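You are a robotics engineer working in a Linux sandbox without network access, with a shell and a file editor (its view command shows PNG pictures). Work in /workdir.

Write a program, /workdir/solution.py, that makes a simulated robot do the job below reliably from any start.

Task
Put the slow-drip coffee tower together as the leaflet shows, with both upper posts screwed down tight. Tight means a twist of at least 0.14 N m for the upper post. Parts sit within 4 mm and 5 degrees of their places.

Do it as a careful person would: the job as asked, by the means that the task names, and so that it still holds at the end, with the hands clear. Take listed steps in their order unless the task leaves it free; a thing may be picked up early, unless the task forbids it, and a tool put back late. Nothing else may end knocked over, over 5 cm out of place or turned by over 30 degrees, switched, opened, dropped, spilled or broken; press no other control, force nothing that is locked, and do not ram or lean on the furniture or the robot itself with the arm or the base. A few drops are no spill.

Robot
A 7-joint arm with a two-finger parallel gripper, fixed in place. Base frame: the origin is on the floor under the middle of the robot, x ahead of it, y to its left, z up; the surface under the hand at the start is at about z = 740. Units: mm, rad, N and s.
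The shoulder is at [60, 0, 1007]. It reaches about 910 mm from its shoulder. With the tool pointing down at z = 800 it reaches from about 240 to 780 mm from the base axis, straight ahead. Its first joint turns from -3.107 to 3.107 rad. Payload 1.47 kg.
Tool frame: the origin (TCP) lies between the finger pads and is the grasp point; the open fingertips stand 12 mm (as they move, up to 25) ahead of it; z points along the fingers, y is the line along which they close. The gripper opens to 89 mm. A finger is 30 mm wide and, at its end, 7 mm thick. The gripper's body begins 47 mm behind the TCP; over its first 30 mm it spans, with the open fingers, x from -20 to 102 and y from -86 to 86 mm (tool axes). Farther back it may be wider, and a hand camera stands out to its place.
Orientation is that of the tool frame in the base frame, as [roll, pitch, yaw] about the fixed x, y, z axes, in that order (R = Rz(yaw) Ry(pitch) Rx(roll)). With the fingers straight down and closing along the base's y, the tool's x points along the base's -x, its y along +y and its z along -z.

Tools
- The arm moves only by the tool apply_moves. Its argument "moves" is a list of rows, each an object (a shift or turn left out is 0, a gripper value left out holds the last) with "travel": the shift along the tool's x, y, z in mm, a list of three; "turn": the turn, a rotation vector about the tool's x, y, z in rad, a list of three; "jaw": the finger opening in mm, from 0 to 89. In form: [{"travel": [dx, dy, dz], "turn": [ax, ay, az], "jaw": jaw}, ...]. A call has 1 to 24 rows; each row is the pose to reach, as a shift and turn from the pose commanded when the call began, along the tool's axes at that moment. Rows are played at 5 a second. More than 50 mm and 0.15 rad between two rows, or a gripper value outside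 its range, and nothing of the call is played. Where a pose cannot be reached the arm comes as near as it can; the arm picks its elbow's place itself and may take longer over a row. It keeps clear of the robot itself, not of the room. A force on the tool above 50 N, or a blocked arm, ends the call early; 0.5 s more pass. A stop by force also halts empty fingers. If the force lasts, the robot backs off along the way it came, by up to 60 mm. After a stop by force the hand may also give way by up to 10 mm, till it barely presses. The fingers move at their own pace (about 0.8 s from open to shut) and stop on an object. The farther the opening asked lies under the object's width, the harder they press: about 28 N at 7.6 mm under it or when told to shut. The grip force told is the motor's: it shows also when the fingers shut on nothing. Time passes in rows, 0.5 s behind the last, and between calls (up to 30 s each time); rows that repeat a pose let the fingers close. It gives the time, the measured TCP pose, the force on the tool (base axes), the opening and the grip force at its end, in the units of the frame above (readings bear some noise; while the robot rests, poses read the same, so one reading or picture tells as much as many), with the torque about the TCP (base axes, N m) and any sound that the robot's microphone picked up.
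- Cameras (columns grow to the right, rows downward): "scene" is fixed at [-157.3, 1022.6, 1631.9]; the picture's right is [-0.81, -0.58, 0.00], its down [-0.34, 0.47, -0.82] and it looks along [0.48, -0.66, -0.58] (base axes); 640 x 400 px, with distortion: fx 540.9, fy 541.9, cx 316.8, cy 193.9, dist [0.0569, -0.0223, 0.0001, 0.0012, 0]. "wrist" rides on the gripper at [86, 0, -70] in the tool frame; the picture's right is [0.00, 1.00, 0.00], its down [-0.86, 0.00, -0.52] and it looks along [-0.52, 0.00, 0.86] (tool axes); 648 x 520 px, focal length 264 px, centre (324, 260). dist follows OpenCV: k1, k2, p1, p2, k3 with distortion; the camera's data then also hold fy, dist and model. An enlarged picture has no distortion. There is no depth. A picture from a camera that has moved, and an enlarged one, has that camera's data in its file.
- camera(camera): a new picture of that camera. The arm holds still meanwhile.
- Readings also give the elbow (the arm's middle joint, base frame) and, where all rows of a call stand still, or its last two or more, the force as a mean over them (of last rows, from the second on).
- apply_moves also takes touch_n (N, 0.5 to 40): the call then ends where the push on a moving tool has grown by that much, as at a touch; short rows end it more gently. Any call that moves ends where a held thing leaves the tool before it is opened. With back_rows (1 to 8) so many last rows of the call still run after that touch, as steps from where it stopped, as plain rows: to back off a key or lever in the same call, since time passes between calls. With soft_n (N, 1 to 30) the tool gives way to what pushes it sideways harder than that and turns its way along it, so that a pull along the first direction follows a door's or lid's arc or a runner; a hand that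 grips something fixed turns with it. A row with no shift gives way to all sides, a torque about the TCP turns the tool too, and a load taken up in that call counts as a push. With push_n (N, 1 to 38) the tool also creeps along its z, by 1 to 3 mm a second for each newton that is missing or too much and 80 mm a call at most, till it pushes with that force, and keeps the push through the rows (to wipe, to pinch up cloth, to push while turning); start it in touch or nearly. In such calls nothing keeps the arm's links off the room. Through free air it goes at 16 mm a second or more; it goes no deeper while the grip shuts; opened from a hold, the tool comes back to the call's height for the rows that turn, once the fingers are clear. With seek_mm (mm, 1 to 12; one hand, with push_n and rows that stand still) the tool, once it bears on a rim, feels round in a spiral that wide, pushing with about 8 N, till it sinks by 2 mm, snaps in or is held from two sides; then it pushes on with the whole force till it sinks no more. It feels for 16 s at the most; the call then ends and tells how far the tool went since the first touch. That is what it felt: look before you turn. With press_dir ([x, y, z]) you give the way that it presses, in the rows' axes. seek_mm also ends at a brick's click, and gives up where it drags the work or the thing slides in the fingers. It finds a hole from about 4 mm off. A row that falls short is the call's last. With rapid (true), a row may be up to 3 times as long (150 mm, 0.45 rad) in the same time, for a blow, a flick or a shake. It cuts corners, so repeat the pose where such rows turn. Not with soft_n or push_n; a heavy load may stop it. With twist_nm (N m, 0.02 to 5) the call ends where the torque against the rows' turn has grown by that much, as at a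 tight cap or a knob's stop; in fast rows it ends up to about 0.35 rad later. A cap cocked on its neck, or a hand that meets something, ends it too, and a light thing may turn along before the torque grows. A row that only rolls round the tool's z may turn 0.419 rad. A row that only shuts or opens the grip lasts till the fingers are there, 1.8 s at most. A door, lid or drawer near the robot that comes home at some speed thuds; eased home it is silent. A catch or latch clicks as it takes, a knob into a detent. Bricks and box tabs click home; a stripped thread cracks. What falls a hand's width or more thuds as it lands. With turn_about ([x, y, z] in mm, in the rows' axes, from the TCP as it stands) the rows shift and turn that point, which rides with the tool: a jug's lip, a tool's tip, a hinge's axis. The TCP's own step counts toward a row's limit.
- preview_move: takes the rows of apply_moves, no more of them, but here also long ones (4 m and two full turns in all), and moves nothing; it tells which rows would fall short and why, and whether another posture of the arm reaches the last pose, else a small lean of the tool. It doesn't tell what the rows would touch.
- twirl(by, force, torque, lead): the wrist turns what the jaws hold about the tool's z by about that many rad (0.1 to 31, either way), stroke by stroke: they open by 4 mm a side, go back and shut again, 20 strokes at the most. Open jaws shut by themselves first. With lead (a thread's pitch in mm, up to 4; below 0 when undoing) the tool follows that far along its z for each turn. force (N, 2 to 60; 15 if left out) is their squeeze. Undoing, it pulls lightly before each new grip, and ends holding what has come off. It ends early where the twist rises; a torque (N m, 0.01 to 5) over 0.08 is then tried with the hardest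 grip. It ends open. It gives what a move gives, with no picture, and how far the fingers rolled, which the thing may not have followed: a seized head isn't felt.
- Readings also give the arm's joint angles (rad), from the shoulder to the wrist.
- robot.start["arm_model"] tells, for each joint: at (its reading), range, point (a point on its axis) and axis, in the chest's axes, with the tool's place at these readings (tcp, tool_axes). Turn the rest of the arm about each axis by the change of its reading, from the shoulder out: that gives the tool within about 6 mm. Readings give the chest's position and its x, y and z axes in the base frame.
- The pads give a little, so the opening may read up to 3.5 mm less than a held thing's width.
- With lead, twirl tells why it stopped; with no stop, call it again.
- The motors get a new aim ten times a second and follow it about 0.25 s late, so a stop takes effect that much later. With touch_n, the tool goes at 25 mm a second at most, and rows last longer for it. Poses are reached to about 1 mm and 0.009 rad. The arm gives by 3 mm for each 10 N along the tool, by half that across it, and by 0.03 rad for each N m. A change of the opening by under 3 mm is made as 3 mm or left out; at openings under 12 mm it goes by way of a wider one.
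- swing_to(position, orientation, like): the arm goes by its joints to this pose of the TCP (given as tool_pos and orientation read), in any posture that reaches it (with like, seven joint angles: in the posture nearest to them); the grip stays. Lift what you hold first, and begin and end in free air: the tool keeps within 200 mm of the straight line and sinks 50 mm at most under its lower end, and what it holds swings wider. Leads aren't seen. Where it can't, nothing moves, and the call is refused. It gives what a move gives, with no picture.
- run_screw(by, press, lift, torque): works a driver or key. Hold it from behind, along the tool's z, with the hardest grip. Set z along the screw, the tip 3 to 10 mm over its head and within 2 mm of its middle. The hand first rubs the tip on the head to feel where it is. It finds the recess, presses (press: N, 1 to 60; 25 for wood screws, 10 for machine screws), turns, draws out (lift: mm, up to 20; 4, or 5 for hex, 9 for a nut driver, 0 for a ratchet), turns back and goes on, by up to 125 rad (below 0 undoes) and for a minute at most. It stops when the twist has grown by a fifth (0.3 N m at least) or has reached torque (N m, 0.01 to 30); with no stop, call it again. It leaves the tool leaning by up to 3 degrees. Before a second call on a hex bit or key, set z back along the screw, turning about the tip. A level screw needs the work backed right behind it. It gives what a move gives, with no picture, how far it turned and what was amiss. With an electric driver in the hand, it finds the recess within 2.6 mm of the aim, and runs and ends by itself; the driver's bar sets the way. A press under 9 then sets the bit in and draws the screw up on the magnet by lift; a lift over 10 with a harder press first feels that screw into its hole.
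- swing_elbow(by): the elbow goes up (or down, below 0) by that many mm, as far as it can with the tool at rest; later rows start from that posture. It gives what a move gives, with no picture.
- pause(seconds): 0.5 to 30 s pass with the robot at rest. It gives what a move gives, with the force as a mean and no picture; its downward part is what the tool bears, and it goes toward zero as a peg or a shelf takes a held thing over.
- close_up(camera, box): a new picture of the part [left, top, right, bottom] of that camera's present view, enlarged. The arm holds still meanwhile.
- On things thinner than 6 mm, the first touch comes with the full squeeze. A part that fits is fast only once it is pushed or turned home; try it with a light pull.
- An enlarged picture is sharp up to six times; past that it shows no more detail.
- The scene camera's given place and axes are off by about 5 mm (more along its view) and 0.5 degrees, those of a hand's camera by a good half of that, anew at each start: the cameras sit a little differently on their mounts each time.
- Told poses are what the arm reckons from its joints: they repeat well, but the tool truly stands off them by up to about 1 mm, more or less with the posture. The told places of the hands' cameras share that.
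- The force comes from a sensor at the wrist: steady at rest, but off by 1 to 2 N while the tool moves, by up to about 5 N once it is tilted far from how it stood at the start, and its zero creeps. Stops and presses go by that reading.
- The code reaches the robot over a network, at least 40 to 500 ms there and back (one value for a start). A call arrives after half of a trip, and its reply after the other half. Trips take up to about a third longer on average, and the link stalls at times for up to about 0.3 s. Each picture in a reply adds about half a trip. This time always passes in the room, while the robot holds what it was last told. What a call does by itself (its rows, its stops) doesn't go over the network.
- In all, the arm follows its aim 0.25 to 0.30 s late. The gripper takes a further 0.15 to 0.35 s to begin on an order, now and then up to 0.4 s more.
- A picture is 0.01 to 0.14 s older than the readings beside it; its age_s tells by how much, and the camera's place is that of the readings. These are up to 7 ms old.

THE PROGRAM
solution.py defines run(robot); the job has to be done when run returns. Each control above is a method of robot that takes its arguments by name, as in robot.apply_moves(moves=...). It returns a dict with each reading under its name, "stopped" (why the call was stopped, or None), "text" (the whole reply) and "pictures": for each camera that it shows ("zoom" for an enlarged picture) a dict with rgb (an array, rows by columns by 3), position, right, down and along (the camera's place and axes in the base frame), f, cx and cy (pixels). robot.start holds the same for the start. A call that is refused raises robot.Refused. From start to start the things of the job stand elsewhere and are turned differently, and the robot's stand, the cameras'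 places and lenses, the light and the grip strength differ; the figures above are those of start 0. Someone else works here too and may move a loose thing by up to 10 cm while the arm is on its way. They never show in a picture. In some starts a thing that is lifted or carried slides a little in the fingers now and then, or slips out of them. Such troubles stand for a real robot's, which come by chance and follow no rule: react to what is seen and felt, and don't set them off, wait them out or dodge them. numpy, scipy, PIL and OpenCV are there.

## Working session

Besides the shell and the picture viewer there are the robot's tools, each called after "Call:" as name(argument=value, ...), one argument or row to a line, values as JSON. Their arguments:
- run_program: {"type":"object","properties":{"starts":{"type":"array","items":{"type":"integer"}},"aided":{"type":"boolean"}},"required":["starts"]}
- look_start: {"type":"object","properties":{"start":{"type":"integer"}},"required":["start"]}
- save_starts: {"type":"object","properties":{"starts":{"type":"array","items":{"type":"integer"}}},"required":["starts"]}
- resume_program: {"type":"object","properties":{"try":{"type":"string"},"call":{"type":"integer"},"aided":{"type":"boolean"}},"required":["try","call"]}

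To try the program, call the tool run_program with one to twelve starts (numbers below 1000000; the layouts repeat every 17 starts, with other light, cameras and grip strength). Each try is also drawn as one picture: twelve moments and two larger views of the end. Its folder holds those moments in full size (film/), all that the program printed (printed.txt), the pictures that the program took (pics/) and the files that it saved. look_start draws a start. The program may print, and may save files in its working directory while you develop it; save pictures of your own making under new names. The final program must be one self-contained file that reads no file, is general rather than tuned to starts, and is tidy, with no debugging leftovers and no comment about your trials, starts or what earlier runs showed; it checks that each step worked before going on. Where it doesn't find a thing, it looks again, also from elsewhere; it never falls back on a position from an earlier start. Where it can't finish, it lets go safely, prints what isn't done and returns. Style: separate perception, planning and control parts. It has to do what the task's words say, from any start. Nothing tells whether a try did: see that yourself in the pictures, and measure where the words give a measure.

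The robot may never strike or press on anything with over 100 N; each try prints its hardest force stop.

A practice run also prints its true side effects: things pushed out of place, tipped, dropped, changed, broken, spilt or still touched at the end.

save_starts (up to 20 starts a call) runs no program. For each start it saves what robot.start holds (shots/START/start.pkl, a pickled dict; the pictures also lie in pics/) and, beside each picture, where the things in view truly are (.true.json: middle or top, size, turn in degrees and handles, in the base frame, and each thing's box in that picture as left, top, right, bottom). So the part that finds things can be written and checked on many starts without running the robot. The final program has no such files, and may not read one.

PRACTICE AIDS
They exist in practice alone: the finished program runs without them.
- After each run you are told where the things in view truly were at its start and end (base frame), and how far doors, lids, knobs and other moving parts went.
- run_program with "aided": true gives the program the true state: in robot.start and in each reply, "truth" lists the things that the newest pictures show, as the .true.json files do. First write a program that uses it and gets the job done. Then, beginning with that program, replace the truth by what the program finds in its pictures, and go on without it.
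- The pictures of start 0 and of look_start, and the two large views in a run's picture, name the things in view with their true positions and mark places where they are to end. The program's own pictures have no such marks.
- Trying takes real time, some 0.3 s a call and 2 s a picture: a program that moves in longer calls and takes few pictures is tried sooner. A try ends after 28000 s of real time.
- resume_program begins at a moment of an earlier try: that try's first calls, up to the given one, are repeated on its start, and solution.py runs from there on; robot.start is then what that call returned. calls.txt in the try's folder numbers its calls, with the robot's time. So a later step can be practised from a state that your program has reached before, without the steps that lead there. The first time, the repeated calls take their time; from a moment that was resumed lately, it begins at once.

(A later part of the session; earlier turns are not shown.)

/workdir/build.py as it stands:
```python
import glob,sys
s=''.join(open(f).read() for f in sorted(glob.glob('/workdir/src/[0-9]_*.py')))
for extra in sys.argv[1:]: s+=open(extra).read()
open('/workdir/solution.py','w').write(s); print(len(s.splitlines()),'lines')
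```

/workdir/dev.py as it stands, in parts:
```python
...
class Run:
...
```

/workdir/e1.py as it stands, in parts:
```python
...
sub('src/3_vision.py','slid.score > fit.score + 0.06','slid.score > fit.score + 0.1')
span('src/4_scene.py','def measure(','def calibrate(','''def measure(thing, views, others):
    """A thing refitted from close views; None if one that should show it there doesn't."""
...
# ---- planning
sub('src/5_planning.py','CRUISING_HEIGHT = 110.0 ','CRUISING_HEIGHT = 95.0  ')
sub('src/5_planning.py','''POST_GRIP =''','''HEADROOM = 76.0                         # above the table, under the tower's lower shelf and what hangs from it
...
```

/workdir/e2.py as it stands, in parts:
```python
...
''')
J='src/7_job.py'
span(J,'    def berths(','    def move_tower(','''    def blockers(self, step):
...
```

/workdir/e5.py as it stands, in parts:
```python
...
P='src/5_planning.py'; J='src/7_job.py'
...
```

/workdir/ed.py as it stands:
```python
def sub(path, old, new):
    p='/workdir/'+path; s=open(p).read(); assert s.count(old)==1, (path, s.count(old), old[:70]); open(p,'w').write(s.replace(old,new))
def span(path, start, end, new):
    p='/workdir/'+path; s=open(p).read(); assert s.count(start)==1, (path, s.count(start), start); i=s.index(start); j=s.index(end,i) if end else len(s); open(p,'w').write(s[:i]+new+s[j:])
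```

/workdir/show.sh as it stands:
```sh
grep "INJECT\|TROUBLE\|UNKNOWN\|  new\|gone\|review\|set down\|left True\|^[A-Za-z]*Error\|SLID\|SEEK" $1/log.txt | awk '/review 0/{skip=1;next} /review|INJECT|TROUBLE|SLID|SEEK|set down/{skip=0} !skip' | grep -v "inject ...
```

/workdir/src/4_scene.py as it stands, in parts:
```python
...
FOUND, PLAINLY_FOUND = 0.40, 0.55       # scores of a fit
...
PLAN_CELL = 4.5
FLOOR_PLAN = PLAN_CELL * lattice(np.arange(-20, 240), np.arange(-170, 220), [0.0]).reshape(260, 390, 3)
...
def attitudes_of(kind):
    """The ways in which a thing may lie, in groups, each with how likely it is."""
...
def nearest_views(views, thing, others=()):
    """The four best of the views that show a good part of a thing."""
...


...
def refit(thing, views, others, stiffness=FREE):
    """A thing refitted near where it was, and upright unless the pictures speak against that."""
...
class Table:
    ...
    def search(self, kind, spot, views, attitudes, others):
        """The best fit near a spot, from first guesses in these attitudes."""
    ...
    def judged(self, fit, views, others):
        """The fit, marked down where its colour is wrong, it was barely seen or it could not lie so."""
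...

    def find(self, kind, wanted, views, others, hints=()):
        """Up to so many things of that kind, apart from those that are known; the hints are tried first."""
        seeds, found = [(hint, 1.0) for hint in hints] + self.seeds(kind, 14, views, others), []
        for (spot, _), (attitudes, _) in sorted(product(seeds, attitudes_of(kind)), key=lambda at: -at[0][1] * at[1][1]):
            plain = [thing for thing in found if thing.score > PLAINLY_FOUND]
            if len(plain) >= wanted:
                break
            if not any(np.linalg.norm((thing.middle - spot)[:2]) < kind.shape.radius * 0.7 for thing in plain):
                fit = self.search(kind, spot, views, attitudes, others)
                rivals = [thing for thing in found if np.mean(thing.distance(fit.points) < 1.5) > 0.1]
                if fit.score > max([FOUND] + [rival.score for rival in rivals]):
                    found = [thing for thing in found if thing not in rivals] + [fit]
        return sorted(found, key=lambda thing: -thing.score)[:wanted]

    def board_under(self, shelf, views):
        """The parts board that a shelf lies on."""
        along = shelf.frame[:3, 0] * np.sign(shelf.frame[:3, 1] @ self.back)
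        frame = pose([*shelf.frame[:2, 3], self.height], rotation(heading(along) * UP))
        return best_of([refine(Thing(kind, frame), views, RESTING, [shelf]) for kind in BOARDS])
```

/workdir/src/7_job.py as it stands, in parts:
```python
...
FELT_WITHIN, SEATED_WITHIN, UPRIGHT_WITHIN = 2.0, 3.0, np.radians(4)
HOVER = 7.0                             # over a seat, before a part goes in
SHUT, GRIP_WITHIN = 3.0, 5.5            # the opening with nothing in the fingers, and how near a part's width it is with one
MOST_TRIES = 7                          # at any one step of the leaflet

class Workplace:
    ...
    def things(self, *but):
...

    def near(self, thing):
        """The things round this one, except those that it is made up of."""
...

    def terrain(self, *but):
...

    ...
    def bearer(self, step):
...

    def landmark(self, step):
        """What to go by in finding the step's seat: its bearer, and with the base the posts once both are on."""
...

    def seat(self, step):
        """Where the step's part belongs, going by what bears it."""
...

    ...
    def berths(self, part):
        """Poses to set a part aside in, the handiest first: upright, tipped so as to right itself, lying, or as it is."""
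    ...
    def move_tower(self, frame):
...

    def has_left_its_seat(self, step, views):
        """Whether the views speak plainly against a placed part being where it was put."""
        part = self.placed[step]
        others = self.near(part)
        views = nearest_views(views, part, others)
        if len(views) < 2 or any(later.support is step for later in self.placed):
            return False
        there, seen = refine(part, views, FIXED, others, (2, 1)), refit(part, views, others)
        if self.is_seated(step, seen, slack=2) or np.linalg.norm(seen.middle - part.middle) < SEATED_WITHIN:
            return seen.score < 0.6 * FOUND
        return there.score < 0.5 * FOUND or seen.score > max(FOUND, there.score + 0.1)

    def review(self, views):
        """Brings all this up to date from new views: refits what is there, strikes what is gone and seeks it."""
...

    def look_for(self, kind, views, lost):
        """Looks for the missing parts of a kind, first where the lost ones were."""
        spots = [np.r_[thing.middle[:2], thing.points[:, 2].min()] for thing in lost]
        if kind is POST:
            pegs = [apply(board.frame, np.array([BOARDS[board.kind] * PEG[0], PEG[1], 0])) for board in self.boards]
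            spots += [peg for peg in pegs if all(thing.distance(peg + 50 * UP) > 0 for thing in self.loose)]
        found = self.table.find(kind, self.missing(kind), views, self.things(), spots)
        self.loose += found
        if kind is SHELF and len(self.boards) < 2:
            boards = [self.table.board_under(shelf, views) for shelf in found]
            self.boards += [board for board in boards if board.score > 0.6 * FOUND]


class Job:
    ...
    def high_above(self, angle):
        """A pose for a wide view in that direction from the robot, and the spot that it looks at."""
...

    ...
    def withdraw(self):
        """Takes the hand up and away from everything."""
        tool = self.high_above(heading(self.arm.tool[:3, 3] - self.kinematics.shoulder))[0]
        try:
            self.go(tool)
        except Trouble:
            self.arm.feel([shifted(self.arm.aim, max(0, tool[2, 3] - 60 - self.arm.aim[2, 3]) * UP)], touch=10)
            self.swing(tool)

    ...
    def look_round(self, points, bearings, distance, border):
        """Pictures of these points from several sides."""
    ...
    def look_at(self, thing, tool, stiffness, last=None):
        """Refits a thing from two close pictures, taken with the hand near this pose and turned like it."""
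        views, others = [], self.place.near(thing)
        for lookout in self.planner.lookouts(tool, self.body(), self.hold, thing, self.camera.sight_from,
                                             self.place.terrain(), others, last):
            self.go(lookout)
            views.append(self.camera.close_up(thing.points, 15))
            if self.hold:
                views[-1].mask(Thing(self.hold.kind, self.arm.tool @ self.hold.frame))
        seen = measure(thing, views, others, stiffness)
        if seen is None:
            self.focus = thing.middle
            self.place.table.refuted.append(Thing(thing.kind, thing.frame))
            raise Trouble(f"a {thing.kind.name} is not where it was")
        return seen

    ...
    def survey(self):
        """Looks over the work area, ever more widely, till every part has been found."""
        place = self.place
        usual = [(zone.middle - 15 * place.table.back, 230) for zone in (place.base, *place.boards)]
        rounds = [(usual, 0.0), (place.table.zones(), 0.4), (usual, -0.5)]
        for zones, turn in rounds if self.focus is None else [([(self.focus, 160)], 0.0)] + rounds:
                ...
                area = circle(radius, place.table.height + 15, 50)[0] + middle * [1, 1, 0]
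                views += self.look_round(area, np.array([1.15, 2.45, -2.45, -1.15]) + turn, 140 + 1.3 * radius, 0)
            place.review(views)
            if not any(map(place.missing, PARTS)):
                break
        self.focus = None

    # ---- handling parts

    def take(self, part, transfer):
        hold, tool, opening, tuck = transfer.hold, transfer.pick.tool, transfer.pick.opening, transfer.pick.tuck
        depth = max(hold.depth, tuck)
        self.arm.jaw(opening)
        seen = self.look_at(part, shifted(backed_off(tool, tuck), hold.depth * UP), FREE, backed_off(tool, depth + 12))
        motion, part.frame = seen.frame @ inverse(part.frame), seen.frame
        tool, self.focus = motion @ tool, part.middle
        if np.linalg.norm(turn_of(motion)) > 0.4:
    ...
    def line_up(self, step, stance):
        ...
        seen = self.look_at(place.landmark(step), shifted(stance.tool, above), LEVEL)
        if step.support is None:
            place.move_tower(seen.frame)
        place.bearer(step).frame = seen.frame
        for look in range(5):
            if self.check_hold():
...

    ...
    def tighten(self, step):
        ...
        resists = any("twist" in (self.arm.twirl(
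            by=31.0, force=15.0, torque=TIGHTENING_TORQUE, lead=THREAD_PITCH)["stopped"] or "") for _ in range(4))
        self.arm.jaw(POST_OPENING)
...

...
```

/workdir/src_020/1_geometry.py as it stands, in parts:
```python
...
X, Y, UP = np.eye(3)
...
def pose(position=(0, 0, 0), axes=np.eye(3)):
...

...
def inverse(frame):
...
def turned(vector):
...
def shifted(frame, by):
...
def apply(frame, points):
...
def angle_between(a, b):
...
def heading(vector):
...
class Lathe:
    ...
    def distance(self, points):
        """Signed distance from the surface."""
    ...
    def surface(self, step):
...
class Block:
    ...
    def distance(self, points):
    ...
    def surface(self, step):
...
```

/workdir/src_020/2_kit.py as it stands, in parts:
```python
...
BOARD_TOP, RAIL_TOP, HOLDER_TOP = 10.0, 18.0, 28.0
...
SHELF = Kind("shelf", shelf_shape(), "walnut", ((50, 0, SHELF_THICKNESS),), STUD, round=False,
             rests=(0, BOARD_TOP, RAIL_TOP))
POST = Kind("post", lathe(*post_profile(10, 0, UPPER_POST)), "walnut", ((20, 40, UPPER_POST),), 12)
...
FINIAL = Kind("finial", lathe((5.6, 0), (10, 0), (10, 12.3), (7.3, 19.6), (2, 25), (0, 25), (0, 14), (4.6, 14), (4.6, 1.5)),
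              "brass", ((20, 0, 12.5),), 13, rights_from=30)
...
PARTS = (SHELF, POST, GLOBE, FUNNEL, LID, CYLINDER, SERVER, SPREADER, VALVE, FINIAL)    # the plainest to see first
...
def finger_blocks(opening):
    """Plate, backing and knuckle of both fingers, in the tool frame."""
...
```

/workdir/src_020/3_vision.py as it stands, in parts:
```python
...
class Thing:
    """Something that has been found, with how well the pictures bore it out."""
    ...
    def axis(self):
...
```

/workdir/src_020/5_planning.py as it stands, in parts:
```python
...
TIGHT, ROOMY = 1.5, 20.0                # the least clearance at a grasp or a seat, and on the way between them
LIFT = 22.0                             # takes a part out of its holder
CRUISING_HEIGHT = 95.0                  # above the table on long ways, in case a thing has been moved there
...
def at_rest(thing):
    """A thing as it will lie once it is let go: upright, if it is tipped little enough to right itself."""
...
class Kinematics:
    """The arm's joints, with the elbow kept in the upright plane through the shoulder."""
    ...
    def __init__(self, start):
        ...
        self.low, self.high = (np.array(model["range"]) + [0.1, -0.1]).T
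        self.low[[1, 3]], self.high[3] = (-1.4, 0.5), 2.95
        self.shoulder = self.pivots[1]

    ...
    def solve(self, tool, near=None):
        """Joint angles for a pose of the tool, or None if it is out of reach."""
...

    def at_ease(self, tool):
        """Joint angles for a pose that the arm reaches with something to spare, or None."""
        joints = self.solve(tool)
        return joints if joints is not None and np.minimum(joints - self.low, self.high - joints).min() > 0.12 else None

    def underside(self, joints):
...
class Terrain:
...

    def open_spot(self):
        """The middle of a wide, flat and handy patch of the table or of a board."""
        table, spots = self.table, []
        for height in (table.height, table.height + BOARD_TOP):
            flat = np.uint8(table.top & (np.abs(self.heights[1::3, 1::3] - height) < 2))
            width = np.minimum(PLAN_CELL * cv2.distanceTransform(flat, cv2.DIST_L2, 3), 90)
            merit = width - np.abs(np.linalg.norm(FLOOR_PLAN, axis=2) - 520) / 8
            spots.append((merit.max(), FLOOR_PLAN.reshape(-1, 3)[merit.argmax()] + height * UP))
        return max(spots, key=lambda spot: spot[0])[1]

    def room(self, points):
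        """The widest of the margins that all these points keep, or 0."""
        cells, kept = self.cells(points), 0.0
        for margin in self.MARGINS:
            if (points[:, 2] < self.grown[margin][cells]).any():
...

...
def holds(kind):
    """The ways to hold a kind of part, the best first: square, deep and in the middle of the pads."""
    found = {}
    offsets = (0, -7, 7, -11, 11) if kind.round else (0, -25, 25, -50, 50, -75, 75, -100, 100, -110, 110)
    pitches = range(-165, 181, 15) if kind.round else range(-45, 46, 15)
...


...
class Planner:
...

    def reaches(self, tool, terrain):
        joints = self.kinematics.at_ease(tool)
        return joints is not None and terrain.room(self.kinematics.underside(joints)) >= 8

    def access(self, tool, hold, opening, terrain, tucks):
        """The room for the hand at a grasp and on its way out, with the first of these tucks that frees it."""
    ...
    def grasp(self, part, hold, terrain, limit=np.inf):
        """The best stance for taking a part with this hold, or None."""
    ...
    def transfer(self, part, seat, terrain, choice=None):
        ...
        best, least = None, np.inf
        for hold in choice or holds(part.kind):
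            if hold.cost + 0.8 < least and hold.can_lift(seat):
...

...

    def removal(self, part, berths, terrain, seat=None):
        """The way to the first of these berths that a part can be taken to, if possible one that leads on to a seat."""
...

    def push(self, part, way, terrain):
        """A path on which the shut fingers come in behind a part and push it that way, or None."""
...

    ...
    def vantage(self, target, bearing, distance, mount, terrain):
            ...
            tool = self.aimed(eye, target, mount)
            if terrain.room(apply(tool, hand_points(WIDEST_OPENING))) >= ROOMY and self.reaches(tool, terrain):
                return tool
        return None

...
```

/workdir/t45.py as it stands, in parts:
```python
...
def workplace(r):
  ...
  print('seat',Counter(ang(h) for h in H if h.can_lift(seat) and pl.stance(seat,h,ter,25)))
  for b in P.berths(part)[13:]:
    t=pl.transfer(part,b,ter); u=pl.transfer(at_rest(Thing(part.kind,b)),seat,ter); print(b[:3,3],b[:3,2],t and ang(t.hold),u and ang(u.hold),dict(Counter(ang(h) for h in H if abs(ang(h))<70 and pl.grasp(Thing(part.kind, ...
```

```bash
cd /workdir && cat > t46.py <<'E'
from t45 import *
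r=Run('020_start105','end'); r.name='end'; P=workplace(r); pl=Planner(Kinematics(r.start)); K=pl.kinematics
step=next(s for s in P.steps if s not in P.placed); seat=P.seat(step); part=[t for t in P.loose if t.kind is step.kind][0]; ter=P.terrain(part)
ang=lambda h:round(np.degrees(np.arctan2(h.frame[0,2],-h.frame[2,2])))
print(K.low,K.high,seat[:3,3],[ (t.kind.name,t.frame[2,3].round(2)) for t in P.placed.values() if t.kind in (SHELF,POST)],P.base.frame[:3,0])
for a in (90,-90,75,-75,60,-60):
    H=[h for h in holds(FINIAL) if h.fits and ang(h)==a]
    low=lambda h:apply(inverse(h.frame),np.vstack([b.surface(3.) for b in finger_blocks(20)]))[:,2].min()
    h=max(H,key=low); print(a,sorted({round(low(h),1) for h in H})[-3:],h.frame[:3,3])
    for spin in np.arange(8)*np.pi/4 if abs(a)==90 else ():
        tool=pose(seat[:3,3])@turned(spin*UP)@inverse(h.frame); print('   ',tool[:3,2],pl.access(tool,h,27,ter,(0,)),K.solve(tool),pl.reaches(tool,ter))
E
python3 t46.py
```

```text
[-2.95 -1.4  -2.95  0.5  -2.95 -1.56 -2.95] [2.95 1.96 2.95 2.95 2.95 3.01 2.95] [627.01 153.59 926.15] [('shelf', np.float64(825.66)), ('post', np.float64(832.21)), ('post', np.float64(833.15)), ('shelf', np.float64(918.59))] [0.98 0.19 0.  ]
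90 [np.float64(-5.0), np.float64(-1.0), np.float64(1.5)] [-16.5    0.    22.99]
    [-1.  0.  0.] (0.0, 0.0) None False
    [-0.71 -0.71  0.  ] (0.0, 0.0) None False
    [-0. -1.  0.] (0.0, 0.0) None False
    [ 0.71 -0.71  0.  ] (0.0, 0.0) [ 0.74  0.54  0.    1.95 -1.61  1.54  2.5 ] True
    [ 1. -0.  0.] (0.0, 0.0) [ 0.43  0.17  0.    2.49 -2.66  1.15  2.93] False
    [0.71 0.71 0.  ] (0.0, 0.0) [-0.05  0.26  0.    2.39  2.25  1.24 -2.76] True
    [0. 1. 0.] (0.0, 0.0) [-0.22  0.73  0.    1.65  1.41  1.72 -2.39] True
    [-0.71  0.71  0.  ] (0.0, 0.0) None False
-90 [np.float64(-5.0), np.float64(-1.0), np.float64(1.5)] [16.5   0.   22.99]
    [ 1.  0. -0.] (0.0, 0.0) [ 0.43  0.17  0.    2.49 -2.66  1.14 -0.21] False
    [ 0.71  0.71 -0.  ] (0.0, 0.0) [-0.05  0.26  0.    2.39  2.24  1.24  0.38] True
    [ 0.  1. -0.] (0.0, 0.0) [-0.22  0.73  0.    1.64  1.41  1.72  0.76] True
    [-0.71  0.71 -0.  ] (0.0, 0.0) None False
    [-1.  0. -0.] (0.0, 0.0) None False
    [-0.71 -0.71 -0.  ] (0.0, 0.0) None False
    [-0. -1. -0.] (0.0, 0.0) None False
    [ 0.71 -0.71 -0.  ] (0.0, 0.0) [ 0.74  0.54  0.    1.95 -1.61  1.54 -0.64] True
75 [np.float64(-0.2), np.float64(0.3), np.float64(0.9)] [-16.18   0.    23.95]
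-75 [np.float64(-0.2), np.float64(0.3), np.float64(0.9)] [16.18  0.   23.95]
60 [np.float64(-1.2), np.float64(-0.2), np.float64(0.8)] [-15.23   0.    26.24]
-60 [np.float64(-1.2), np.float64(-0.2), np.float64(0.8)] [15.23  0.   26.24]
```

```bash
cd /workdir && grep -h "fingers rolled" runs/020_start108/log.txt | cut -c1-220; echo; grep -h "fingers rolled" runs/0{17,18,19,20}_*/log.txt | sed 's/^[^ ]* [^ ]* [^ ]* *NOTE: //; s/\[.*//' | sort | uniq -c; grep -h -B1 -A2 "too hard" runs/020_*/log.txt | cut -c1-250;  grep -h NOTE runs/020_*/log.txt | grep -v "fingers rolled" | sed 's/^[^ ]* [^ ]* [^ ]* *NOTE: //; s/[-0-9.]\+/N/g' | cut -c1-150| sort | uniq -c | sort -rn | head; cat t23.py
```

```text
[497 73 c238]   NOTE: None ['fingers rolled: 18.326', 'strokes: 7'] [0.2, 0.6, -0.4] [375.6, 385.8, 899.9] 30.4
[550 73 c239]   NOTE: the twist at the wrist rose to the torque asked for ['fingers rolled: 6.72', 'strokes: 6'] [0.4, 0.6, -0.2] [374.1, 386.1, 898.4] 29.6
[682 78 c277]   NOTE: None ['fingers rolled: 11.188', 'strokes: 8'] [0.2, 0.8, -0.1] [535.4, 532.3, 903.3] 29.6
[684 78 c278]   NOTE: the wrist has no room to roll ['fingers rolled: 0.0', 'strokes: 0'] [3.7, 4.6, 0.0] [534.3, 531.2, 903.0] 19.2
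[743 78 c279]   NOTE: None ['fingers rolled: 6.109', 'strokes: 8'] [0.2, 0.6, 0.1] [534.1, 530.9, 903.3] 29.6
[745 78 c280]   NOTE: the wrist has no room to roll ['fingers rolled: 0.0', 'strokes: 0'] [2.0, 2.7, 0.1] [534.1, 531.0, 903.3] 19.2
[856 81 c306]   NOTE: None ['fingers rolled: 8.412', 'strokes: 8'] [0.3, 0.4, -0.1] [534.5, 531.5, 902.9] 29.6
[875 81 c307]   NOTE: the twist at the wrist rose to the torque asked for ['fingers rolled: 0.262', 'strokes: 2'] [0.4, 0.4, -0.3] [535.0, 531.6, 902.6] 29.6

     55 None 
      1 it turns too hard, or the strokes slip, at about 0.18 N m 
     48 the twist at the wrist rose to the torque asked for 
      2 the wrist has no room to roll 
[686 64 c279]   NOTE: None ['fingers rolled: 18.326', 'strokes: 7'] [-0.6, 0.0, -0.1] [477.8, 218.5, 900.2] 29.5
[756 64 c280]   NOTE: it turns too hard, or the strokes slip, at about 0.18 N m ['fingers rolled: 11.502', 'strokes: 8'] [-0.3, 0.0, 0.4] [476.9, 217.7, 900.0] 29.5
[819 64 c281]   NOTE: the twist at the wrist rose to the torque asked for ['fingers rolled: 4.381', 'strokes: 8'] [-0.5, -0.3, 0.7] [475.7, 220.6, 901.1] 30.0
[832 65 c289]     measure post [75, 76] d [-0.92  0.22 -0.59] [ 0.  0. -0.] score 0.79
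      2 stopped in row N: the held thing left the tool; the commanded pose is now the measured one [] [N, N, N] [N, N, N] N
      2 None ['the tool went since the first touch: [N, N, N]'] [N, N, N] [N, N, N] N
      1 stopped in row N: the arm was blocked (arm near the robot's body); the commanded pose is now the measured one [] [N, N, N] [N, N, N] N
      1 stopped in row N: it sank and bears again, or is held from two sides; the commanded pose is now the measured one ['the tool went since the first touch
      1 None ["out of reach, approached as far as the arm can: row N (row N: the arm would meet the robot's body; short by N mm and N rad)"] [N, N, N] [N, N, 
from dev import *
REST={'server':[0,90,90,180],'funnel':[0,180,180,90],'cylinder':[90,90,180],'spreader':[0,120,120],'valve':[90,63,180],'finial':[0,90,90],'globe':[83,110,180],'lid':[0,130,130],'post':[90],'shelf':[0]}
RUNS=['015_start0','015_start6','015_start7','015_start8','013_start1','013_start2','013_start3','013_start4','013_start5']
def sf(op): return lambda tool: Sight(tool@MOUNT,264,np.array([324,260.]),np.array([648,520]),tool,op)
def setup(seed,near):
    rng=np.random.default_rng(seed); name=RUNS[seed%len(RUNS)]
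    r=Run(name,'survey'); pl=Planner(Kinematics(r.start)); j=Workplace(); j.table,j.base,j.boards,j.loose=r.table,r.base,r.boards,r.loose
    k=rng.integers(20)
    for step in j.steps[:k+1]:
        parts=sorted((p for p in j.loose if p.kind is step.kind),key=lambda p:np.linalg.norm(p.middle-j.base.middle))
        if not parts: return None
        j.loose.remove(parts[0])
        if step is not j.steps[k]: j.placed[step]=Thing(step.kind,j.seat(step))
    step=j.steps[k]; origin=parts[0].middle
    for _ in range(300):
        tilt=np.radians(rng.choice(REST[step.kind.name])); t=Thing(step.kind,pose(axes=rotation(rng.uniform(0,6.3)*UP)@rotation(tilt*Y)))
        xy=(apply(j.base.frame,np.array([rng.uniform(-150,150),rng.uniform(-75,75),0])) if near else origin+rng.uniform(0,1)*(j.seat(step)[:3,3]-origin)+rng.normal(0,40,3))[:2]
        for floor in (0,10,12):
            t.frame=shifted(t.frame,np.r_[xy-t.middle[:2],j.table.height+floor+0.1-t.points[:,2].min()])
            if all(o.distance(t.points).min()>0 for o in j.things()):
                under=np.r_[xy,j.table.height+floor-3]
                if floor==0 or any(o.distance(under)<0 for o in j.things()): return name,j,pl,step,t
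                break
def checkway(j,pl,part,tr,step=None):
    h=tr.hold; T=tr.pick.tool; tuck=tr.pick.tuck; depth=max(h.depth,tuck); empty=hand_points(round(tr.pick.opening)); full=np.vstack([hand_points(round(h.width)),h.points])
    L1=pl.lookouts(shifted(backed_off(T,tuck),h.depth*UP),empty,None,part,sf(tr.pick.opening),j.terrain(),j.near(part),backed_off(T,depth+12))
    ok=[len(L1)==2]; ok.append(ok[0] and bool(pl.route(L1[0],L1[1],empty,j.terrain())))
    ok.append(bool(pl.route(shifted(backed_off(T,tuck),22*UP),shifted(tr.place.tool,30*UP),full,j.terrain(part))))
    return '' if all(ok) else f' WAY{np.int8(ok)}'
def trial(a):
    seed,near=a; s=setup(seed,near)
    if s is None: return None
    name,j,pl,step,part=s; j.loose=[p for p in j.loose if p.kind is not step.kind]+[part]; seat=j.seat(step); t0=time.time()
    tl=lambda t:np.degrees(angle_between(t.axis,UP))
    out=f'{seed} {name[4:]} {step.kind.name} tilt {tl(part):.0f} at {apply(inverse(j.base.frame),part.middle).round()} r {np.linalg.norm(part.middle[:2]):.0f}:'
    for n in range(5):
        bl=j.blockers(step)
        tr=bl in ([],[part]) and pl.transfer(part,seat,j.terrain(part))
        if tr: out+=f' direct c{tr.cost:.0f} tuck {tr.pick.tuck}'+checkway(j,pl,part,tr); break
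        job=Job.__new__(Job); job.place,job.planner=j,pl
        for mover,mv in (job.clearing(bl,None) if bl else job.clearing([part],seat)):
            if mv:
                out+=checkway(j,pl,mover,mv); mover.frame=mv.seat; out+=f' {"self" if mover is part else mover.kind.name}->{tl(mover):.0f}'+f' tuck {mv.pick.tuck}'*bool(mv.pick.tuck)
                mover.frame=at_rest(mover).frame
                if 119<tl(mover)<121 and mover.kind not in (SPREADER,LID):
                    z=mover.points[:,2].min(); xy=mover.middle[:2]; mover.frame=pose(axes=rotation(heading(mover.axis)*UP)@rotation(np.pi/2*Y)); mover.frame=shifted(mover.frame,np.r_[xy-mover.middle[:2],z-mover.points[:,2].min()])
                break
        else:
            path=pl.dislodging(part,j.terrain(part))
            if not path: out+=f' STUCK lanes {len(j.terrain(part).lanes(part))}'; break
            way=(path[2]-path[1])[:3,3]; out+=f' push{(way@j.base.frame[:3,:3]).round()} z{path[0][2,2]:.1f}'+' WAY'*(not pl.route(path[0],shifted(path[0],200*UP),hand_points(0),j.terrain()))
            part.frame=j.terrain(part).dropped(Thing(part.kind,shifted(part.frame,way))).frame
    else: out+=' LOOP'
    return out+f' {time.time()-t0:.0f}s'
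if __name__=='__main__':
    import multiprocessing as mp
    near=int(sys.argv[1]); seeds=[int(a) for a in sys.argv[2:]]; seeds=range(*seeds) if len(seeds)==2 else seeds
    with mp.Pool(2) as p: R=[o for o in p.map(trial,[(s,near) for s in seeds],1) if o]
    open(f'tmp/t23_{near}.txt','w').write('\n'.join(R))
    bad=[o for o in R if any(w in o for w in('STUCK','LOOP','WAY'))]
    print(len(R),'trials',len(bad),'bad',sum('->' in o for o in R),'regrasp; max time',max(int(o.split()[-1][:-1]) for o in R)); print('\n'.join(bad[:25]))
```

```bash
cd /workdir && grep -h "fingers rolled" runs/01[0-5]_start6/log.txt | cut -c1-150; cat > tmp/e.py <<'E'
from ed import *
# finder: lower the bar as the search goes on
span('src/4_scene.py','    def find(self, kind','    def board_under','''    def find(self, kind, wanted, views, others, hints=()):
        """Up to so many things of that kind, apart from those that are known; the hints are tried first.

        The longer the search goes on, the fainter the finds that it is content with.
        """
        seeds, found = [(hint, 1.0) for hint in hints] + self.seeds(kind, 14, views, others), []
        searches = sorted(product(seeds, attitudes_of(kind)), key=lambda search: -search[0][1] * search[1][1])
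        for done, ((spot, _), (attitudes, _)) in enumerate(searches):
            if sum(thing.score > max(PLAINLY_FOUND - 0.004 * done, FOUND + 0.05) for thing in found) >= wanted:
                break
            if all(thing.score < PLAINLY_FOUND or np.linalg.norm((thing.middle - spot)[:2]) > kind.shape.radius * 0.7
                   for thing in found):
                fit = self.search(kind, spot, views, attitudes, others)
                rivals = [thing for thing in found if np.mean(thing.distance(fit.points) < 1.5) > 0.1]
                if fit.score > max([FOUND] + [rival.score for rival in rivals]):
                    found = [thing for thing in found if thing not in rivals] + [fit]
        return sorted(found, key=lambda thing: -thing.score)[:wanted]

''')
sub('src/7_job.py','''    def look_for(self, kind, views, lost):''','''    def verify(self, part, close_views, views):
        """Strikes a faintly seen part unless closer views bear it out, and seeks another in its stead."""
        others = self.near(part)
        if len(nearest_views(close_views, part, others)) > 1:
            seen = self.table.judged(refit(part, close_views, others), close_views, others)
            if seen.score > FOUND + 0.05:
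                part.frame, part.score = seen.frame, max(seen.score, PLAINLY_FOUND)
            else:
                self.loose.remove(part)
                self.table.refuted.append(part)
                self.look_for(part.kind, close_views + views, [part])

    def look_for(self, kind, views, lost):''')
sub('src/7_job.py','''            place.review(views)
            if not any(map(place.missing, PARTS)):
                break
        self.focus = None
''','''            place.review(views)
            self.look_closer(views)
            if not any(map(place.missing, PARTS)):
                break
        self.focus = None

    def look_closer(self, views):
        """Has a close look at each part that these views have shown only faintly."""
        visited = []
        for _ in range(10):
            for part in [part for part in self.place.loose if part.score < PLAINLY_FOUND and part not in visited][:1]:
                visited.append(part)
                self.place.verify(part, self.look_round(part.points, ALL_ROUND, 160 + part.kind.shape.radius, 35), views)
''')
sub('src/7_job.py','np.array([1.15, 2.45, -2.45, -1.15]) + turn','ALL_ROUND + turn')
sub('src/7_job.py','''MOST_TRIES = 7 ''','''ALL_ROUND = np.array([1.15, 2.45, -2.45, -1.15])    # bearings to look at something from
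MOST_TRIES = 7 ''')
sub('src/7_job.py','''            self.focus = thing.middle
            self.place.table.refuted.append(Thing(thing.kind, thing.frame))
''','''            self.focus, thing.score = thing.middle, 0.0
''')
# the tower slides as a whole
sub('src/7_job.py','''        if step.support is None:
            place.move_tower(seen.frame)
        place.bearer(step).frame = seen.frame
''','''        place.go_by(step, seen)
''')
sub('src/7_job.py','''    def has_left_its_seat(''','''    def go_by(self, step, landmark):
        """Takes in where the step's landmark has been seen; beyond a part's play, the whole tower has moved."""
        motion = landmark.middle - self.landmark(step).middle
        if step.support is None:
            self.move_tower(landmark.frame)
        elif np.linalg.norm(motion[:2]) > PLAY:
            self.move_tower(shifted(self.base.frame, motion * [1, 1, 0]))
        self.bearer(step).frame = landmark.frame

    def has_left_its_seat(''')
sub('src/7_job.py','''HOVER = 7.0 ''','''PLAY = 2.2                              # of a part in its seat
HOVER = 7.0 ''')
sub('src/7_job.py','''["stopped"] or "") for _ in range(4))''','''["stopped"] or "") for _ in range(8))''')
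# reach
sub('src/5_planning.py','''        self.low[[1, 3]], self.high[3] = (-1.4, 0.5), 2.95
''','''        self.low[[1, 3]], self.high[[0, 3]] = (-1.4, 0.5), (2.0, 2.95)    # clear of the robot's mast and of a straight arm
''')
sub('src/5_planning.py','''    def at_ease(self, tool):
        """Joint angles for a pose that the arm reaches with something to spare, or None."""
        joints = self.solve(tool)
        return joints if joints is not None and np.minimum(joints - self.low, self.high - joints).min() > 0.12 else None
''','''    def at_ease(self, tool, spare=SPARE):
        """Joint angles for a pose that the arm reaches with so much to spare at each joint, or None."""
        joints = self.solve(tool)
        return joints if joints is not None and np.minimum(joints - self.low, self.high - joints).min() > spare else None
''')
sub('src/5_planning.py','''    def reaches(self, tool, terrain):
        joints = self.kinematics.at_ease(tool)
''','''    def reaches(self, tool, terrain, spare=SPARE):
        joints = self.kinematics.at_ease(tool, spare)
''')
sub('src/5_planning.py','''>= ROOMY and self.reaches(tool, terrain):
                return tool''','''>= ROOMY and self.reaches(tool, terrain, 2 * SPARE):
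                return tool''')
sub('src/5_planning.py','''LIFT = 22.0 ''','''SPARE = 0.12                            # between a joint and the end of its range
LIFT = 22.0 ''')
sub('src/7_job.py','''        tool = self.high_above(heading(self.arm.tool[:3, 3] - self.kinematics.shoulder))[0]''','''        tool = self.high_above(np.clip(heading(self.arm.tool[:3, 3] - self.kinematics.shoulder), -1.6, 1.6))[0]''')
# holds and berths
sub('src/5_planning.py','offsets = (0, -7, 7, -11, 11) if','offsets = (0, -6, 6, -9, 9, -11.5, 11.5) if')
span('src/5_planning.py','    def removal(self','    def push(self','''    def choice(self, part, terrain):
        """The holds by which a part can be taken as it lies."""
        return [hold for hold in holds(part.kind) if self.grasp(part, hold, terrain)]

    def leads_on(self, part, goals, terrain):
        """Whether a part that lies so can be taken to one of these poses."""
        choice = self.choice(part, terrain)
        return any(self.transfer(part, goal, terrain, choice) for goal in goals)

    def removal(self, part, berths, terrain, seat=None):
        """The way to the first of these berths that a part can be taken to.

        With a seat, berths come first from which the part can go on to that seat or at least be set upright.
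        """
        choice, first = self.choice(part, terrain), None
        righting = [berth for berth in berths if at_rest(Thing(part.kind, berth)).axis[2] > 0.99]
        for berth in berths:
            transfer, resting = self.transfer(part, berth, terrain, choice), at_rest(Thing(part.kind, berth))
            if transfer and (seat is None or resting.axis[2] > 0.99 or self.leads_on(resting, [seat] + righting, terrain)):
                return transfer
            if np.linalg.norm(resting.middle - part.middle) > 40 or angle_between(resting.axis, part.axis) > 0.3:
                first = first or transfer
        return first

''')
sub('src/5_planning.py','for hold in choice or holds(part.kind):','for hold in holds(part.kind) if choice is None else choice:')
span('src/5_planning.py','    def open_spot(self','    def room(self','''    def open_spot(self):
        """The middle of a wide, flat and handy patch of the table or of a board, away from tall things."""
        def width(area, enough):
            return np.minimum(PLAN_CELL * cv2.distanceTransform(np.uint8(area), cv2.DIST_L2, 3), enough)

        heights, spots = self.heights[1::3, 1::3] - self.table.height, []
        handy = width(heights < 100, 280) / 4 - np.abs(np.linalg.norm(FLOOR_PLAN, axis=2) - 520) / 8
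        for floor in (0, BOARD_TOP):
            flat = width(self.table.top & (np.abs(heights - floor) < 2), 90)
            merit = flat + 2 * np.minimum(flat, 50) + handy
            spots.append((merit.max(), FLOOR_PLAN.reshape(-1, 3)[merit.argmax()] + (self.table.height + floor) * UP))
        return max(spots, key=lambda spot: spot[0])[1]

''')
E
PYTHONPATH=. python3 tmp/e.py; sed -i 's/P.berths(part)\[13:\]/P.berths(part)[:0]/' t45.py; cat >> t45.py <<'E'
  t0=time.time(); t=pl.transfer(part,seat,ter); print(t and (ang(t.hold),t.cost),time.time()-t0); t=pl.removal(part,P.berths(part),ter,seat); print(t.seat[:3,2:].T,time.time()-t0)
E
python3 t45.py; tail -3 tmp/t23_*.txt | cut -c1-150; wc -l tmp/t23_*.txt; grep -c "STUCK\|LOOP\|WAY" tmp/t23_*.txt
```

```text
[498 147 c216]   NOTE: None ['fingers rolled: 18.5', 'strokes: 7'] [0.1, 0.1, 0.0] [375.2, 385.2, 902.1] 29.2
[542 147 c217]   NOTE: the twist at the wrist rose to the torque asked for ['fingers rolled: 6.545', 'strokes: 5'] [-0.1, 0.1, -0.1] [374.9, 385.4, 90
[504 100 c219]   NOTE: None ['fingers rolled: 18.5', 'strokes: 7'] [-0.2, -0.1, 0.0] [375.6, 384.9, 899.8] 29.2
[550 100 c220]   NOTE: the twist at the wrist rose to the torque asked for ['fingers rolled: 6.772', 'strokes: 5'] [0.0, -0.1, 0.2] [374.8, 385.0, 899
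[682 104 c258]   NOTE: None ['fingers rolled: 17.436', 'strokes: 7'] [0.0, 0.1, 0.2] [534.1, 532.4, 902.6] 30.0
[730 104 c259]   NOTE: the twist at the wrist rose to the torque asked for ['fingers rolled: 7.592', 'strokes: 5'] [0.2, 0.2, 0.1] [533.0, 529.3, 902.
[787 107 c281]   NOTE: the twist at the wrist rose to the torque asked for ['fingers rolled: 0.017', 'strokes: 2'] [0.4, 0.2, 0.2] [533.5, 529.7, 904.
finial [627.01 153.59 926.15]
[550.31   8.56 749.79] [-0.02  1.    0.  ]
1465 Counter({15: 68, -15: 68, 165: 68, -165: 68, 135: 65, -135: 65, 0: 63, 45: 63, -45: 63, 60: 62, -60: 62, 30: 60, 120: 60, -120: 60, -150: 60, 75: 58, -75: 58, 105: 58, -105: 58, -30: 57, 150: 57, -180: 56, 90: 54, -90: 54})
grasp Counter({90: 20, 105: 13, -90: 9, -75: 8})
seat Counter({0: 14, 90: 6, -90: 6, 15: 2, -15: 2, 75: 2, -75: 2, 30: 1, -30: 1, 45: 1, -45: 1, -60: 1, 60: 1})
(-90, np.float64(11.872585313728985)) 2.615994691848755
[[ -0.67   0.74   0.  ]
 [449.35 386.7  760.34]] 24.606689453125
  2 tmp/t23_0.txt
  2 tmp/t23_1.txt
  4 total
tmp/t23_0.txt:0
tmp/t23_1.txt:0tail: option used in invalid context -- 3
```

```bash
cd /workdir && cat > tmp/e.py <<'E'
from ed import *
sub('src/5_planning.py','''            if transfer and (seat is None or resting.axis[2] > 0.99 or self.leads_on(resting, [seat] + righting, terrain)):
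''','''            goals = [seat] if resting.axis[2] > 0.99 else [seat] + righting
            if transfer and (seat is None or self.leads_on(resting, goals, terrain)):
''')
E
PYTHONPATH=. python3 tmp/e.py; time timeout 560 python3 t23.py 0 0 70
```

```text
real	9m20.016s
user	0m0.494s
sys	0m0.061s
```

```bash
cd /workdir && pkill -f t23.py; python3 - <<'E'
from ed import *
span('t23.py',"    with mp.Pool(2) as p:",None,'''    with mp.Pool(int(os.environ.get('N',2))) as p, open(f'tmp/t23_{near}.txt','w') as f:
        for o in p.imap_unordered(trial,[(s,near) for s in seeds]):
            if o: print(o,file=f,flush=True)
''')
E
(N=1 setsid nohup nice -n 19 python3 t23.py 0 0 200 >tmp/o1 2>&1 &) ; (N=1 setsid nohup nice -n 19 python3 t23.py 1 1000 1100 >tmp/o2 2>&1 &) ; python3 build.py debug.py; sleep 100; cat tmp/t23_0.txt tmp/t23_1.txt tmp/o1 | cut -c1-150
```

```text
2253 lines
10 start6 finial tilt 90 at [ 69. -96.  10.] r 718: self->30 direct c6 tuck 0 34s
50 start2 finial tilt 90 at [ 69. 129.  10.] r 497: self->30 direct c5 tuck 0 36s
59 start2 finial tilt 90 at [-140.  354.   20.] r 608: self->30 direct c5 tuck 0 32s133 start4 spreader tilt 120 at [ 36. -41.  24.] r 632: push[ 48. 
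136 start6 lid tilt 0 at [-85. -35.  26.] r 560: push[-25.  -1.   0.] z-0.6 direct c8 tuck 30 10s
100 start6 finial tilt 90 at [-63. -69.  10.] r 583: push[ 18. -17.  -0.] z-0.6 self->90 self->30 direct c6 tuck 0 80sbash: line 106: setsid: com
```

```bash
cd /workdir && (N=1 nohup python3 t23.py 0 0 200 >tmp/o1 2>&1 &) ; (N=1 nohup python3 t23.py 1 1000 1100 >tmp/o2 2>&1 &) ; sleep 150; cat tmp/t23_0.txt tmp/t23_1.txt tmp/o1 | cut -c1-150
```

```text
0 start0 globe tilt 110 at [ 43. 154.  40.] r 539: direct c7 tuck 0 5s
1 start6 spreader tilt 120 at [-120.  376.   22.] r 661: self->25 direct c4 tuck 0 40s
2 start7 globe tilt 83 at [ 93. -49.  40.] r 456: direct c5 tuck 20 8s
3 start8 globe tilt 110 at [ -21. -163.   41.] r 704: direct c7 tuck 0 16s
1000 start6 shelf tilt 0 at [116. -49.  16.] r 761: direct c4 tuck 0 2s
1001 start7 lid tilt 130 at [-70.  68.  14.] r 485: self->90 direct c7 tuck 0 22s
1002 start8 valve tilt 90 at [147. -33.  13.] r 757: STUCK lanes 36 24s
1004 start2 finial tilt 90 at [97. 21. 22.] r 549: STUCK lanes 28 18s
1005 start3 cylinder tilt 90 at [-147.  -66.   22.] r 390: direct c6 tuck 0 27s
1006 start4 spreader tilt 0 at [-10.  44.  25.] r 568: direct c8 tuck 10 8s
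1008 start0 cylinder tilt 90 at [-30. -72.  22.] r 529: direct c5 tuck 0 14s
1009 start6 finial tilt 90 at [-104.   65.   10.] r 548: self->90 direct c8 tuck 0 21s
```

Call:
run_program(
  starts=[102,105,107,109,114,115,116,117,118,125,129,130],
)

```text
start 102: the simulator could not run this start; take another

start 105: the program ran to its end; ended at 1862 s after 693 calls; force stops 0; side effects: none; picture: runs/022_start105/film.png
truly, at the start (base frame, mm): tower base middle [520.0, 134.0, 793.0], turned 11.0 degrees; drip server middle [341.0, 309.0, 768.0], turned -98.0 degrees; server funnel middle [457.0, 378.0, 759.0], turned 109.0 degrees; grounds cylinder middle [537.0, 400.0, 786.0], turned -90.0 degrees; drip spreader middle [490.0, 507.0, 763.0], turned -165.0 degrees; drip valve middle [312.0, 382.0, 757.0], turned 88.0 degrees; water globe middle [537.0, 315.0, 790.0], turned -90.0 degrees; globe lid middle [335.0, 540.0, 754.0], turned -136.0 degrees; post finial middle [503.0, 574.0, 752.0], turned 102.0 degrees; tower shelf middle [610.0, 400.0, 762.0], turned -90.0 degrees; drip server middle [374.0, -60.0, 770.0], turned 154.0 degrees; server funnel middle [414.0, -373.0, 749.0], turned 156.0 degrees; grounds cylinder middle [403.0, -204.0, 784.0], turned 38.0 degrees; drip spreader middle [450.0, -285.0, 763.0], turned 41.0 degrees; drip valve middle [558.0, -12.0, 757.0], turned -70.0 degrees; water globe middle [537.0, -115.0, 790.0], turned -90.0 degrees
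truly, at the end (base frame, mm): tower base middle [520.0, 134.0, 793.0], turned 11.0 degrees; drip server middle [565.0, 143.0, 774.0], turned -54.0 degrees; server funnel middle [476.0, 125.0, 799.0], turned -125.0 degrees; grounds cylinder middle [478.0, 126.0, 851.0], turned -122.0 degrees; drip spreader middle [478.0, 126.0, 886.0], turned 172.0 degrees; drip valve middle [565.0, 142.0, 927.0], turned 51.0 degrees; water globe middle [478.0, 125.0, 966.0], turned -109.0 degrees; globe lid middle [565.0, 143.0, 1007.0], turned -94.0 degrees; post finial middle [414.0, 113.0, 938.0], turned -124.0 degrees; tower shelf middle [521.0, 134.0, 829.0], turned -170.0 degrees; drip server middle [476.0, 125.0, 774.0], turned -106.0 degrees; server funnel middle [566.0, 143.0, 799.0], turned 78.0 degrees; grounds cylinder middle [566.0, 142.0, 851.0], turned 39.0 degrees; drip spreader middle [567.0, 142.0, 886.0], turned 83.0 degrees; drip valve middle [477.0, 126.0, 927.0], turned -74.0 degrees; water globe middle [564.0, 143.0, 966.0], turned -63.0 degrees
The tower is complete.
2 troubles

start 107: the program ran to its end; ended at 1976 s after 710 calls; force stops 0; side effects: none; picture: runs/022_start107/film.png
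truly, at the start (base frame, mm): tower base middle [377.0, 433.0, 793.0], turned 38.0 degrees; drip server middle [13.0, 501.0, 762.0], turned -142.0 degrees; server funnel middle [92.0, 449.0, 749.0], turned 77.0 degrees; grounds cylinder middle [170.0, 671.0, 786.0], turned -42.0 degrees; drip spreader middle [0.0, 690.0, 760.0], turned 159.0 degrees; drip valve middle [147.0, 609.0, 767.0], turned -4.0 degrees; water globe middle [233.0, 614.0, 790.0], turned -42.0 degrees; globe lid middle [-43.0, 578.0, 754.0], turned -153.0 degrees; post finial middle [104.0, 664.0, 762.0], turned 140.0 degrees; tower shelf middle [218.0, 725.0, 762.0], turned -42.0 degrees; drip server middle [433.0, 200.0, 772.0], turned -45.0 degrees; server funnel middle [493.0, 139.0, 759.0], turned -45.0 degrees; grounds cylinder middle [752.0, 171.0, 774.0], turned 136.0 degrees; drip spreader middle [573.0, 55.0, 763.0], turned -30.0 degrees; drip valve middle [426.0, 279.0, 757.0], turned 5.0 degrees; water globe middle [456.0, 338.0, 766.0], turned 49.0 degrees
truly, at the end (base frame, mm): tower base middle [377.0, 432.0, 793.0], turned 38.0 degrees; drip server middle [413.0, 460.0, 774.0], turned -143.0 degrees; server funnel middle [343.0, 403.0, 799.0], turned 65.0 degrees; grounds cylinder middle [342.0, 404.0, 851.0], turned -86.0 degrees; drip spreader middle [414.0, 460.0, 886.0], turned 90.0 degrees; drip valve middle [413.0, 460.0, 927.0], turned -37.0 degrees; water globe middle [414.0, 460.0, 966.0], turned -58.0 degrees; globe lid middle [414.0, 461.0, 1007.0], turned -153.0 degrees; post finial middle [292.0, 366.0, 938.0], turned 112.0 degrees; tower shelf middle [377.0, 432.0, 922.0], turned -142.0 degrees; drip server middle [342.0, 404.0, 774.0], turned -12.0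 degrees; server funnel middle [413.0, 459.0, 799.0], turned -10.0 degrees; grounds cylinder middle [413.0, 460.0, 851.0], turned -165.0 degrees; drip spreader middle [342.0, 404.0, 886.0], turned 28.0 degrees; drip valve middle [342.0, 404.0, 927.0], turned 37.0 degrees; water globe middle [343.0, 404.0, 966.0], turned -52.0 degrees
The tower is complete.
0 troubles

start 109: the simulator could not run this start; take another

start 114: the program ran to its end; ended at 1998 s after 659 calls; force stops 0; side effects: none; picture: runs/022_start114/film.png
truly, at the start (base frame, mm): tower base middle [487.0, -19.0, 793.0], turned 21.0 degrees; drip server middle [331.0, 403.0, 762.0], turned -56.0 degrees; server funnel middle [358.0, 276.0, 757.0], turned 169.0 degrees; grounds cylinder middle [542.0, 282.0, 786.0], turned -92.0 degrees; drip spreader middle [489.0, 373.0, 763.0], turned -76.0 degrees; drip valve middle [345.0, 204.0, 757.0], turned -122.0 degrees; water globe middle [504.0, 206.0, 784.0], turned 90.0 degrees; globe lid middle [472.0, 284.0, 764.0], turned -92.0 degrees; post finial middle [398.0, 484.0, 752.0], turned 101.0 degrees; tower shelf middle [615.0, 280.0, 762.0], turned -92.0 degrees; drip server middle [395.0, -154.0, 768.0], turned -106.0 degrees; server funnel middle [397.0, -374.0, 759.0], turned -1.0 degrees; grounds cylinder middle [537.0, -300.0, 786.0], turned -90.0 degrees; drip spreader middle [431.0, -470.0, 753.0], turned 119.0 degrees; drip valve middle [509.0, -152.0, 757.0], turned -145.0 degrees; water globe middle [537.0, -215.0, 790.0], turned -90.0 degrees
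truly, at the end (base frame, mm): tower base middle [483.0, -17.0, 793.0], turned 20.0 degrees; drip server middle [526.0, -2.0, 774.0], turned -136.0 degrees; server funnel middle [442.0, -33.0, 799.0], turned 162.0 degrees; grounds cylinder middle [527.0, -2.0, 851.0], turned -141.0 degrees; drip spreader middle [441.0, -33.0, 886.0], turned -125.0 degrees; drip valve middle [527.0, -2.0, 927.0], turned -163.0 degrees; water globe middle [527.0, -1.0, 966.0], turned 86.0 degrees; globe lid middle [443.0, -33.0, 1007.0], turned -127.0 degrees; post finial middle [585.0, 20.0, 938.0], turned -149.0 degrees; tower shelf middle [484.0, -17.0, 922.0], turned -160.0 degrees; drip server middle [442.0, -33.0, 774.0], turned -71.0 degrees; server funnel middle [527.0, -3.0, 799.0], turned 36.0 degrees; grounds cylinder middle [441.0, -32.0, 851.0], turned -35.0 degrees; drip spreader middle [527.0, -2.0, 886.0], turned 54.0 degrees; drip valve middle [442.0, -33.0, 927.0], turned -117.0 degrees; water globe middle [443.0, -33.0, 966.0], turned -65.0 degrees
The tower is complete.
0 troubles

start 115: the simulator could not run this start; take another

start 116: the simulator could not run this start; take another

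start 117: the simulator could not run this start; take another

start 118: the simulator could not run this start; take another

start 125: the simulator could not run this start; take another

start 129: the simulator could not run this start; take another

start 130: the simulator could not run this start; take another
```

```bash
cd /workdir; uptime; free -m; ps aux --sort=-rss | head -5 | cut -c1-150; ls -d runs/022*; for s in 105 107 114; do echo == $s; bash show.sh runs/022_start$s; done; wc -l tmp/t23_*.txt; grep -h "STUCK\|LOOP\|WAY" tmp/t23_*.txt | cut -c1-140
```

```text
 00:52:23 up  3:37,  0 users,  load average: 2.10, 3.00, 7.18
               total        used        free      shared  buff/cache   available
Mem:            3984        2993        1058          13         113         991
Swap:              0           0           0
USER       PID %CPU %MEM    VSZ   RSS TTY      STAT START   TIME COMMAND
runs/022_start102
runs/022_start105
runs/022_start107
runs/022_start109
runs/022_start114
runs/022_start115
runs/022_start116
runs/022_start117
runs/022_start118
runs/022_start125
runs/022_start129
runs/022_start130
== 105
[308] TROUBLE a move was stopped (stopped in row 3: the held thing left the tool; the commanded pose is now th
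[332] new funnel [421.9 39.5 751.7] tilt 6.6 score 0.85
[381] TROUBLE a move was stopped (stopped in row 1: the held thing left the tool; the commanded pose is now th
[406] new funnel [421.4 38.9 751.8] tilt 6.6 score 0.81
[1562] SLID 143 d [-3.69 0.38 7.4 ] [ 0. 7.9 -0. ] score 0.53
[1577] SEEK 10.0 to [-1.3 -0.63 0.63] 18.3
== 107
[836] SEEK 10.0 to [-1.32 -2.98 3.02] 19.1
[1057] SEEK 10.0 to [-0.33 -0.36 -0.89] 42.8
[1439] SLID 128 d [-1.48 0.43 1.71] [ 0.1 1.3 -0. ] score 0.73
== 114
[1115] SEEK 10.0 to [-4.7 0.01 -0.57] 42.6
[1478] SLID 124 d [-1.77 -0.06 2.91] [ 0. 0.9 -0. ] score 0.77
  49 tmp/t23_0.txt
  44 tmp/t23_1.txt
  93 total
1002 start8 valve tilt 90 at [147. -33.  13.] r 757: STUCK lanes 36 24s
1004 start2 finial tilt 90 at [97. 21. 22.] r 549: STUCK lanes 28 18s
1029 start8 shelf tilt 0 at [111. -45.  17.] r 732: STUCK lanes 3 308s
1040 start2 post tilt 90 at [-108.  -30.   22.] r 734: push[ 21. -14.   0.] z-0.8 WAY direct c9 tuck 50 48s
1045 start6 finial tilt 0 at [145.  34.  13.] r 792: STUCK lanes 32 20s
1054 start6 post tilt 90 at [-5. -8. 22.] r 640: STUCK lanes 3 27s
1056 start8 valve tilt 180 at [ 2. -6. 30.] r 620: STUCK lanes 18 13s
```

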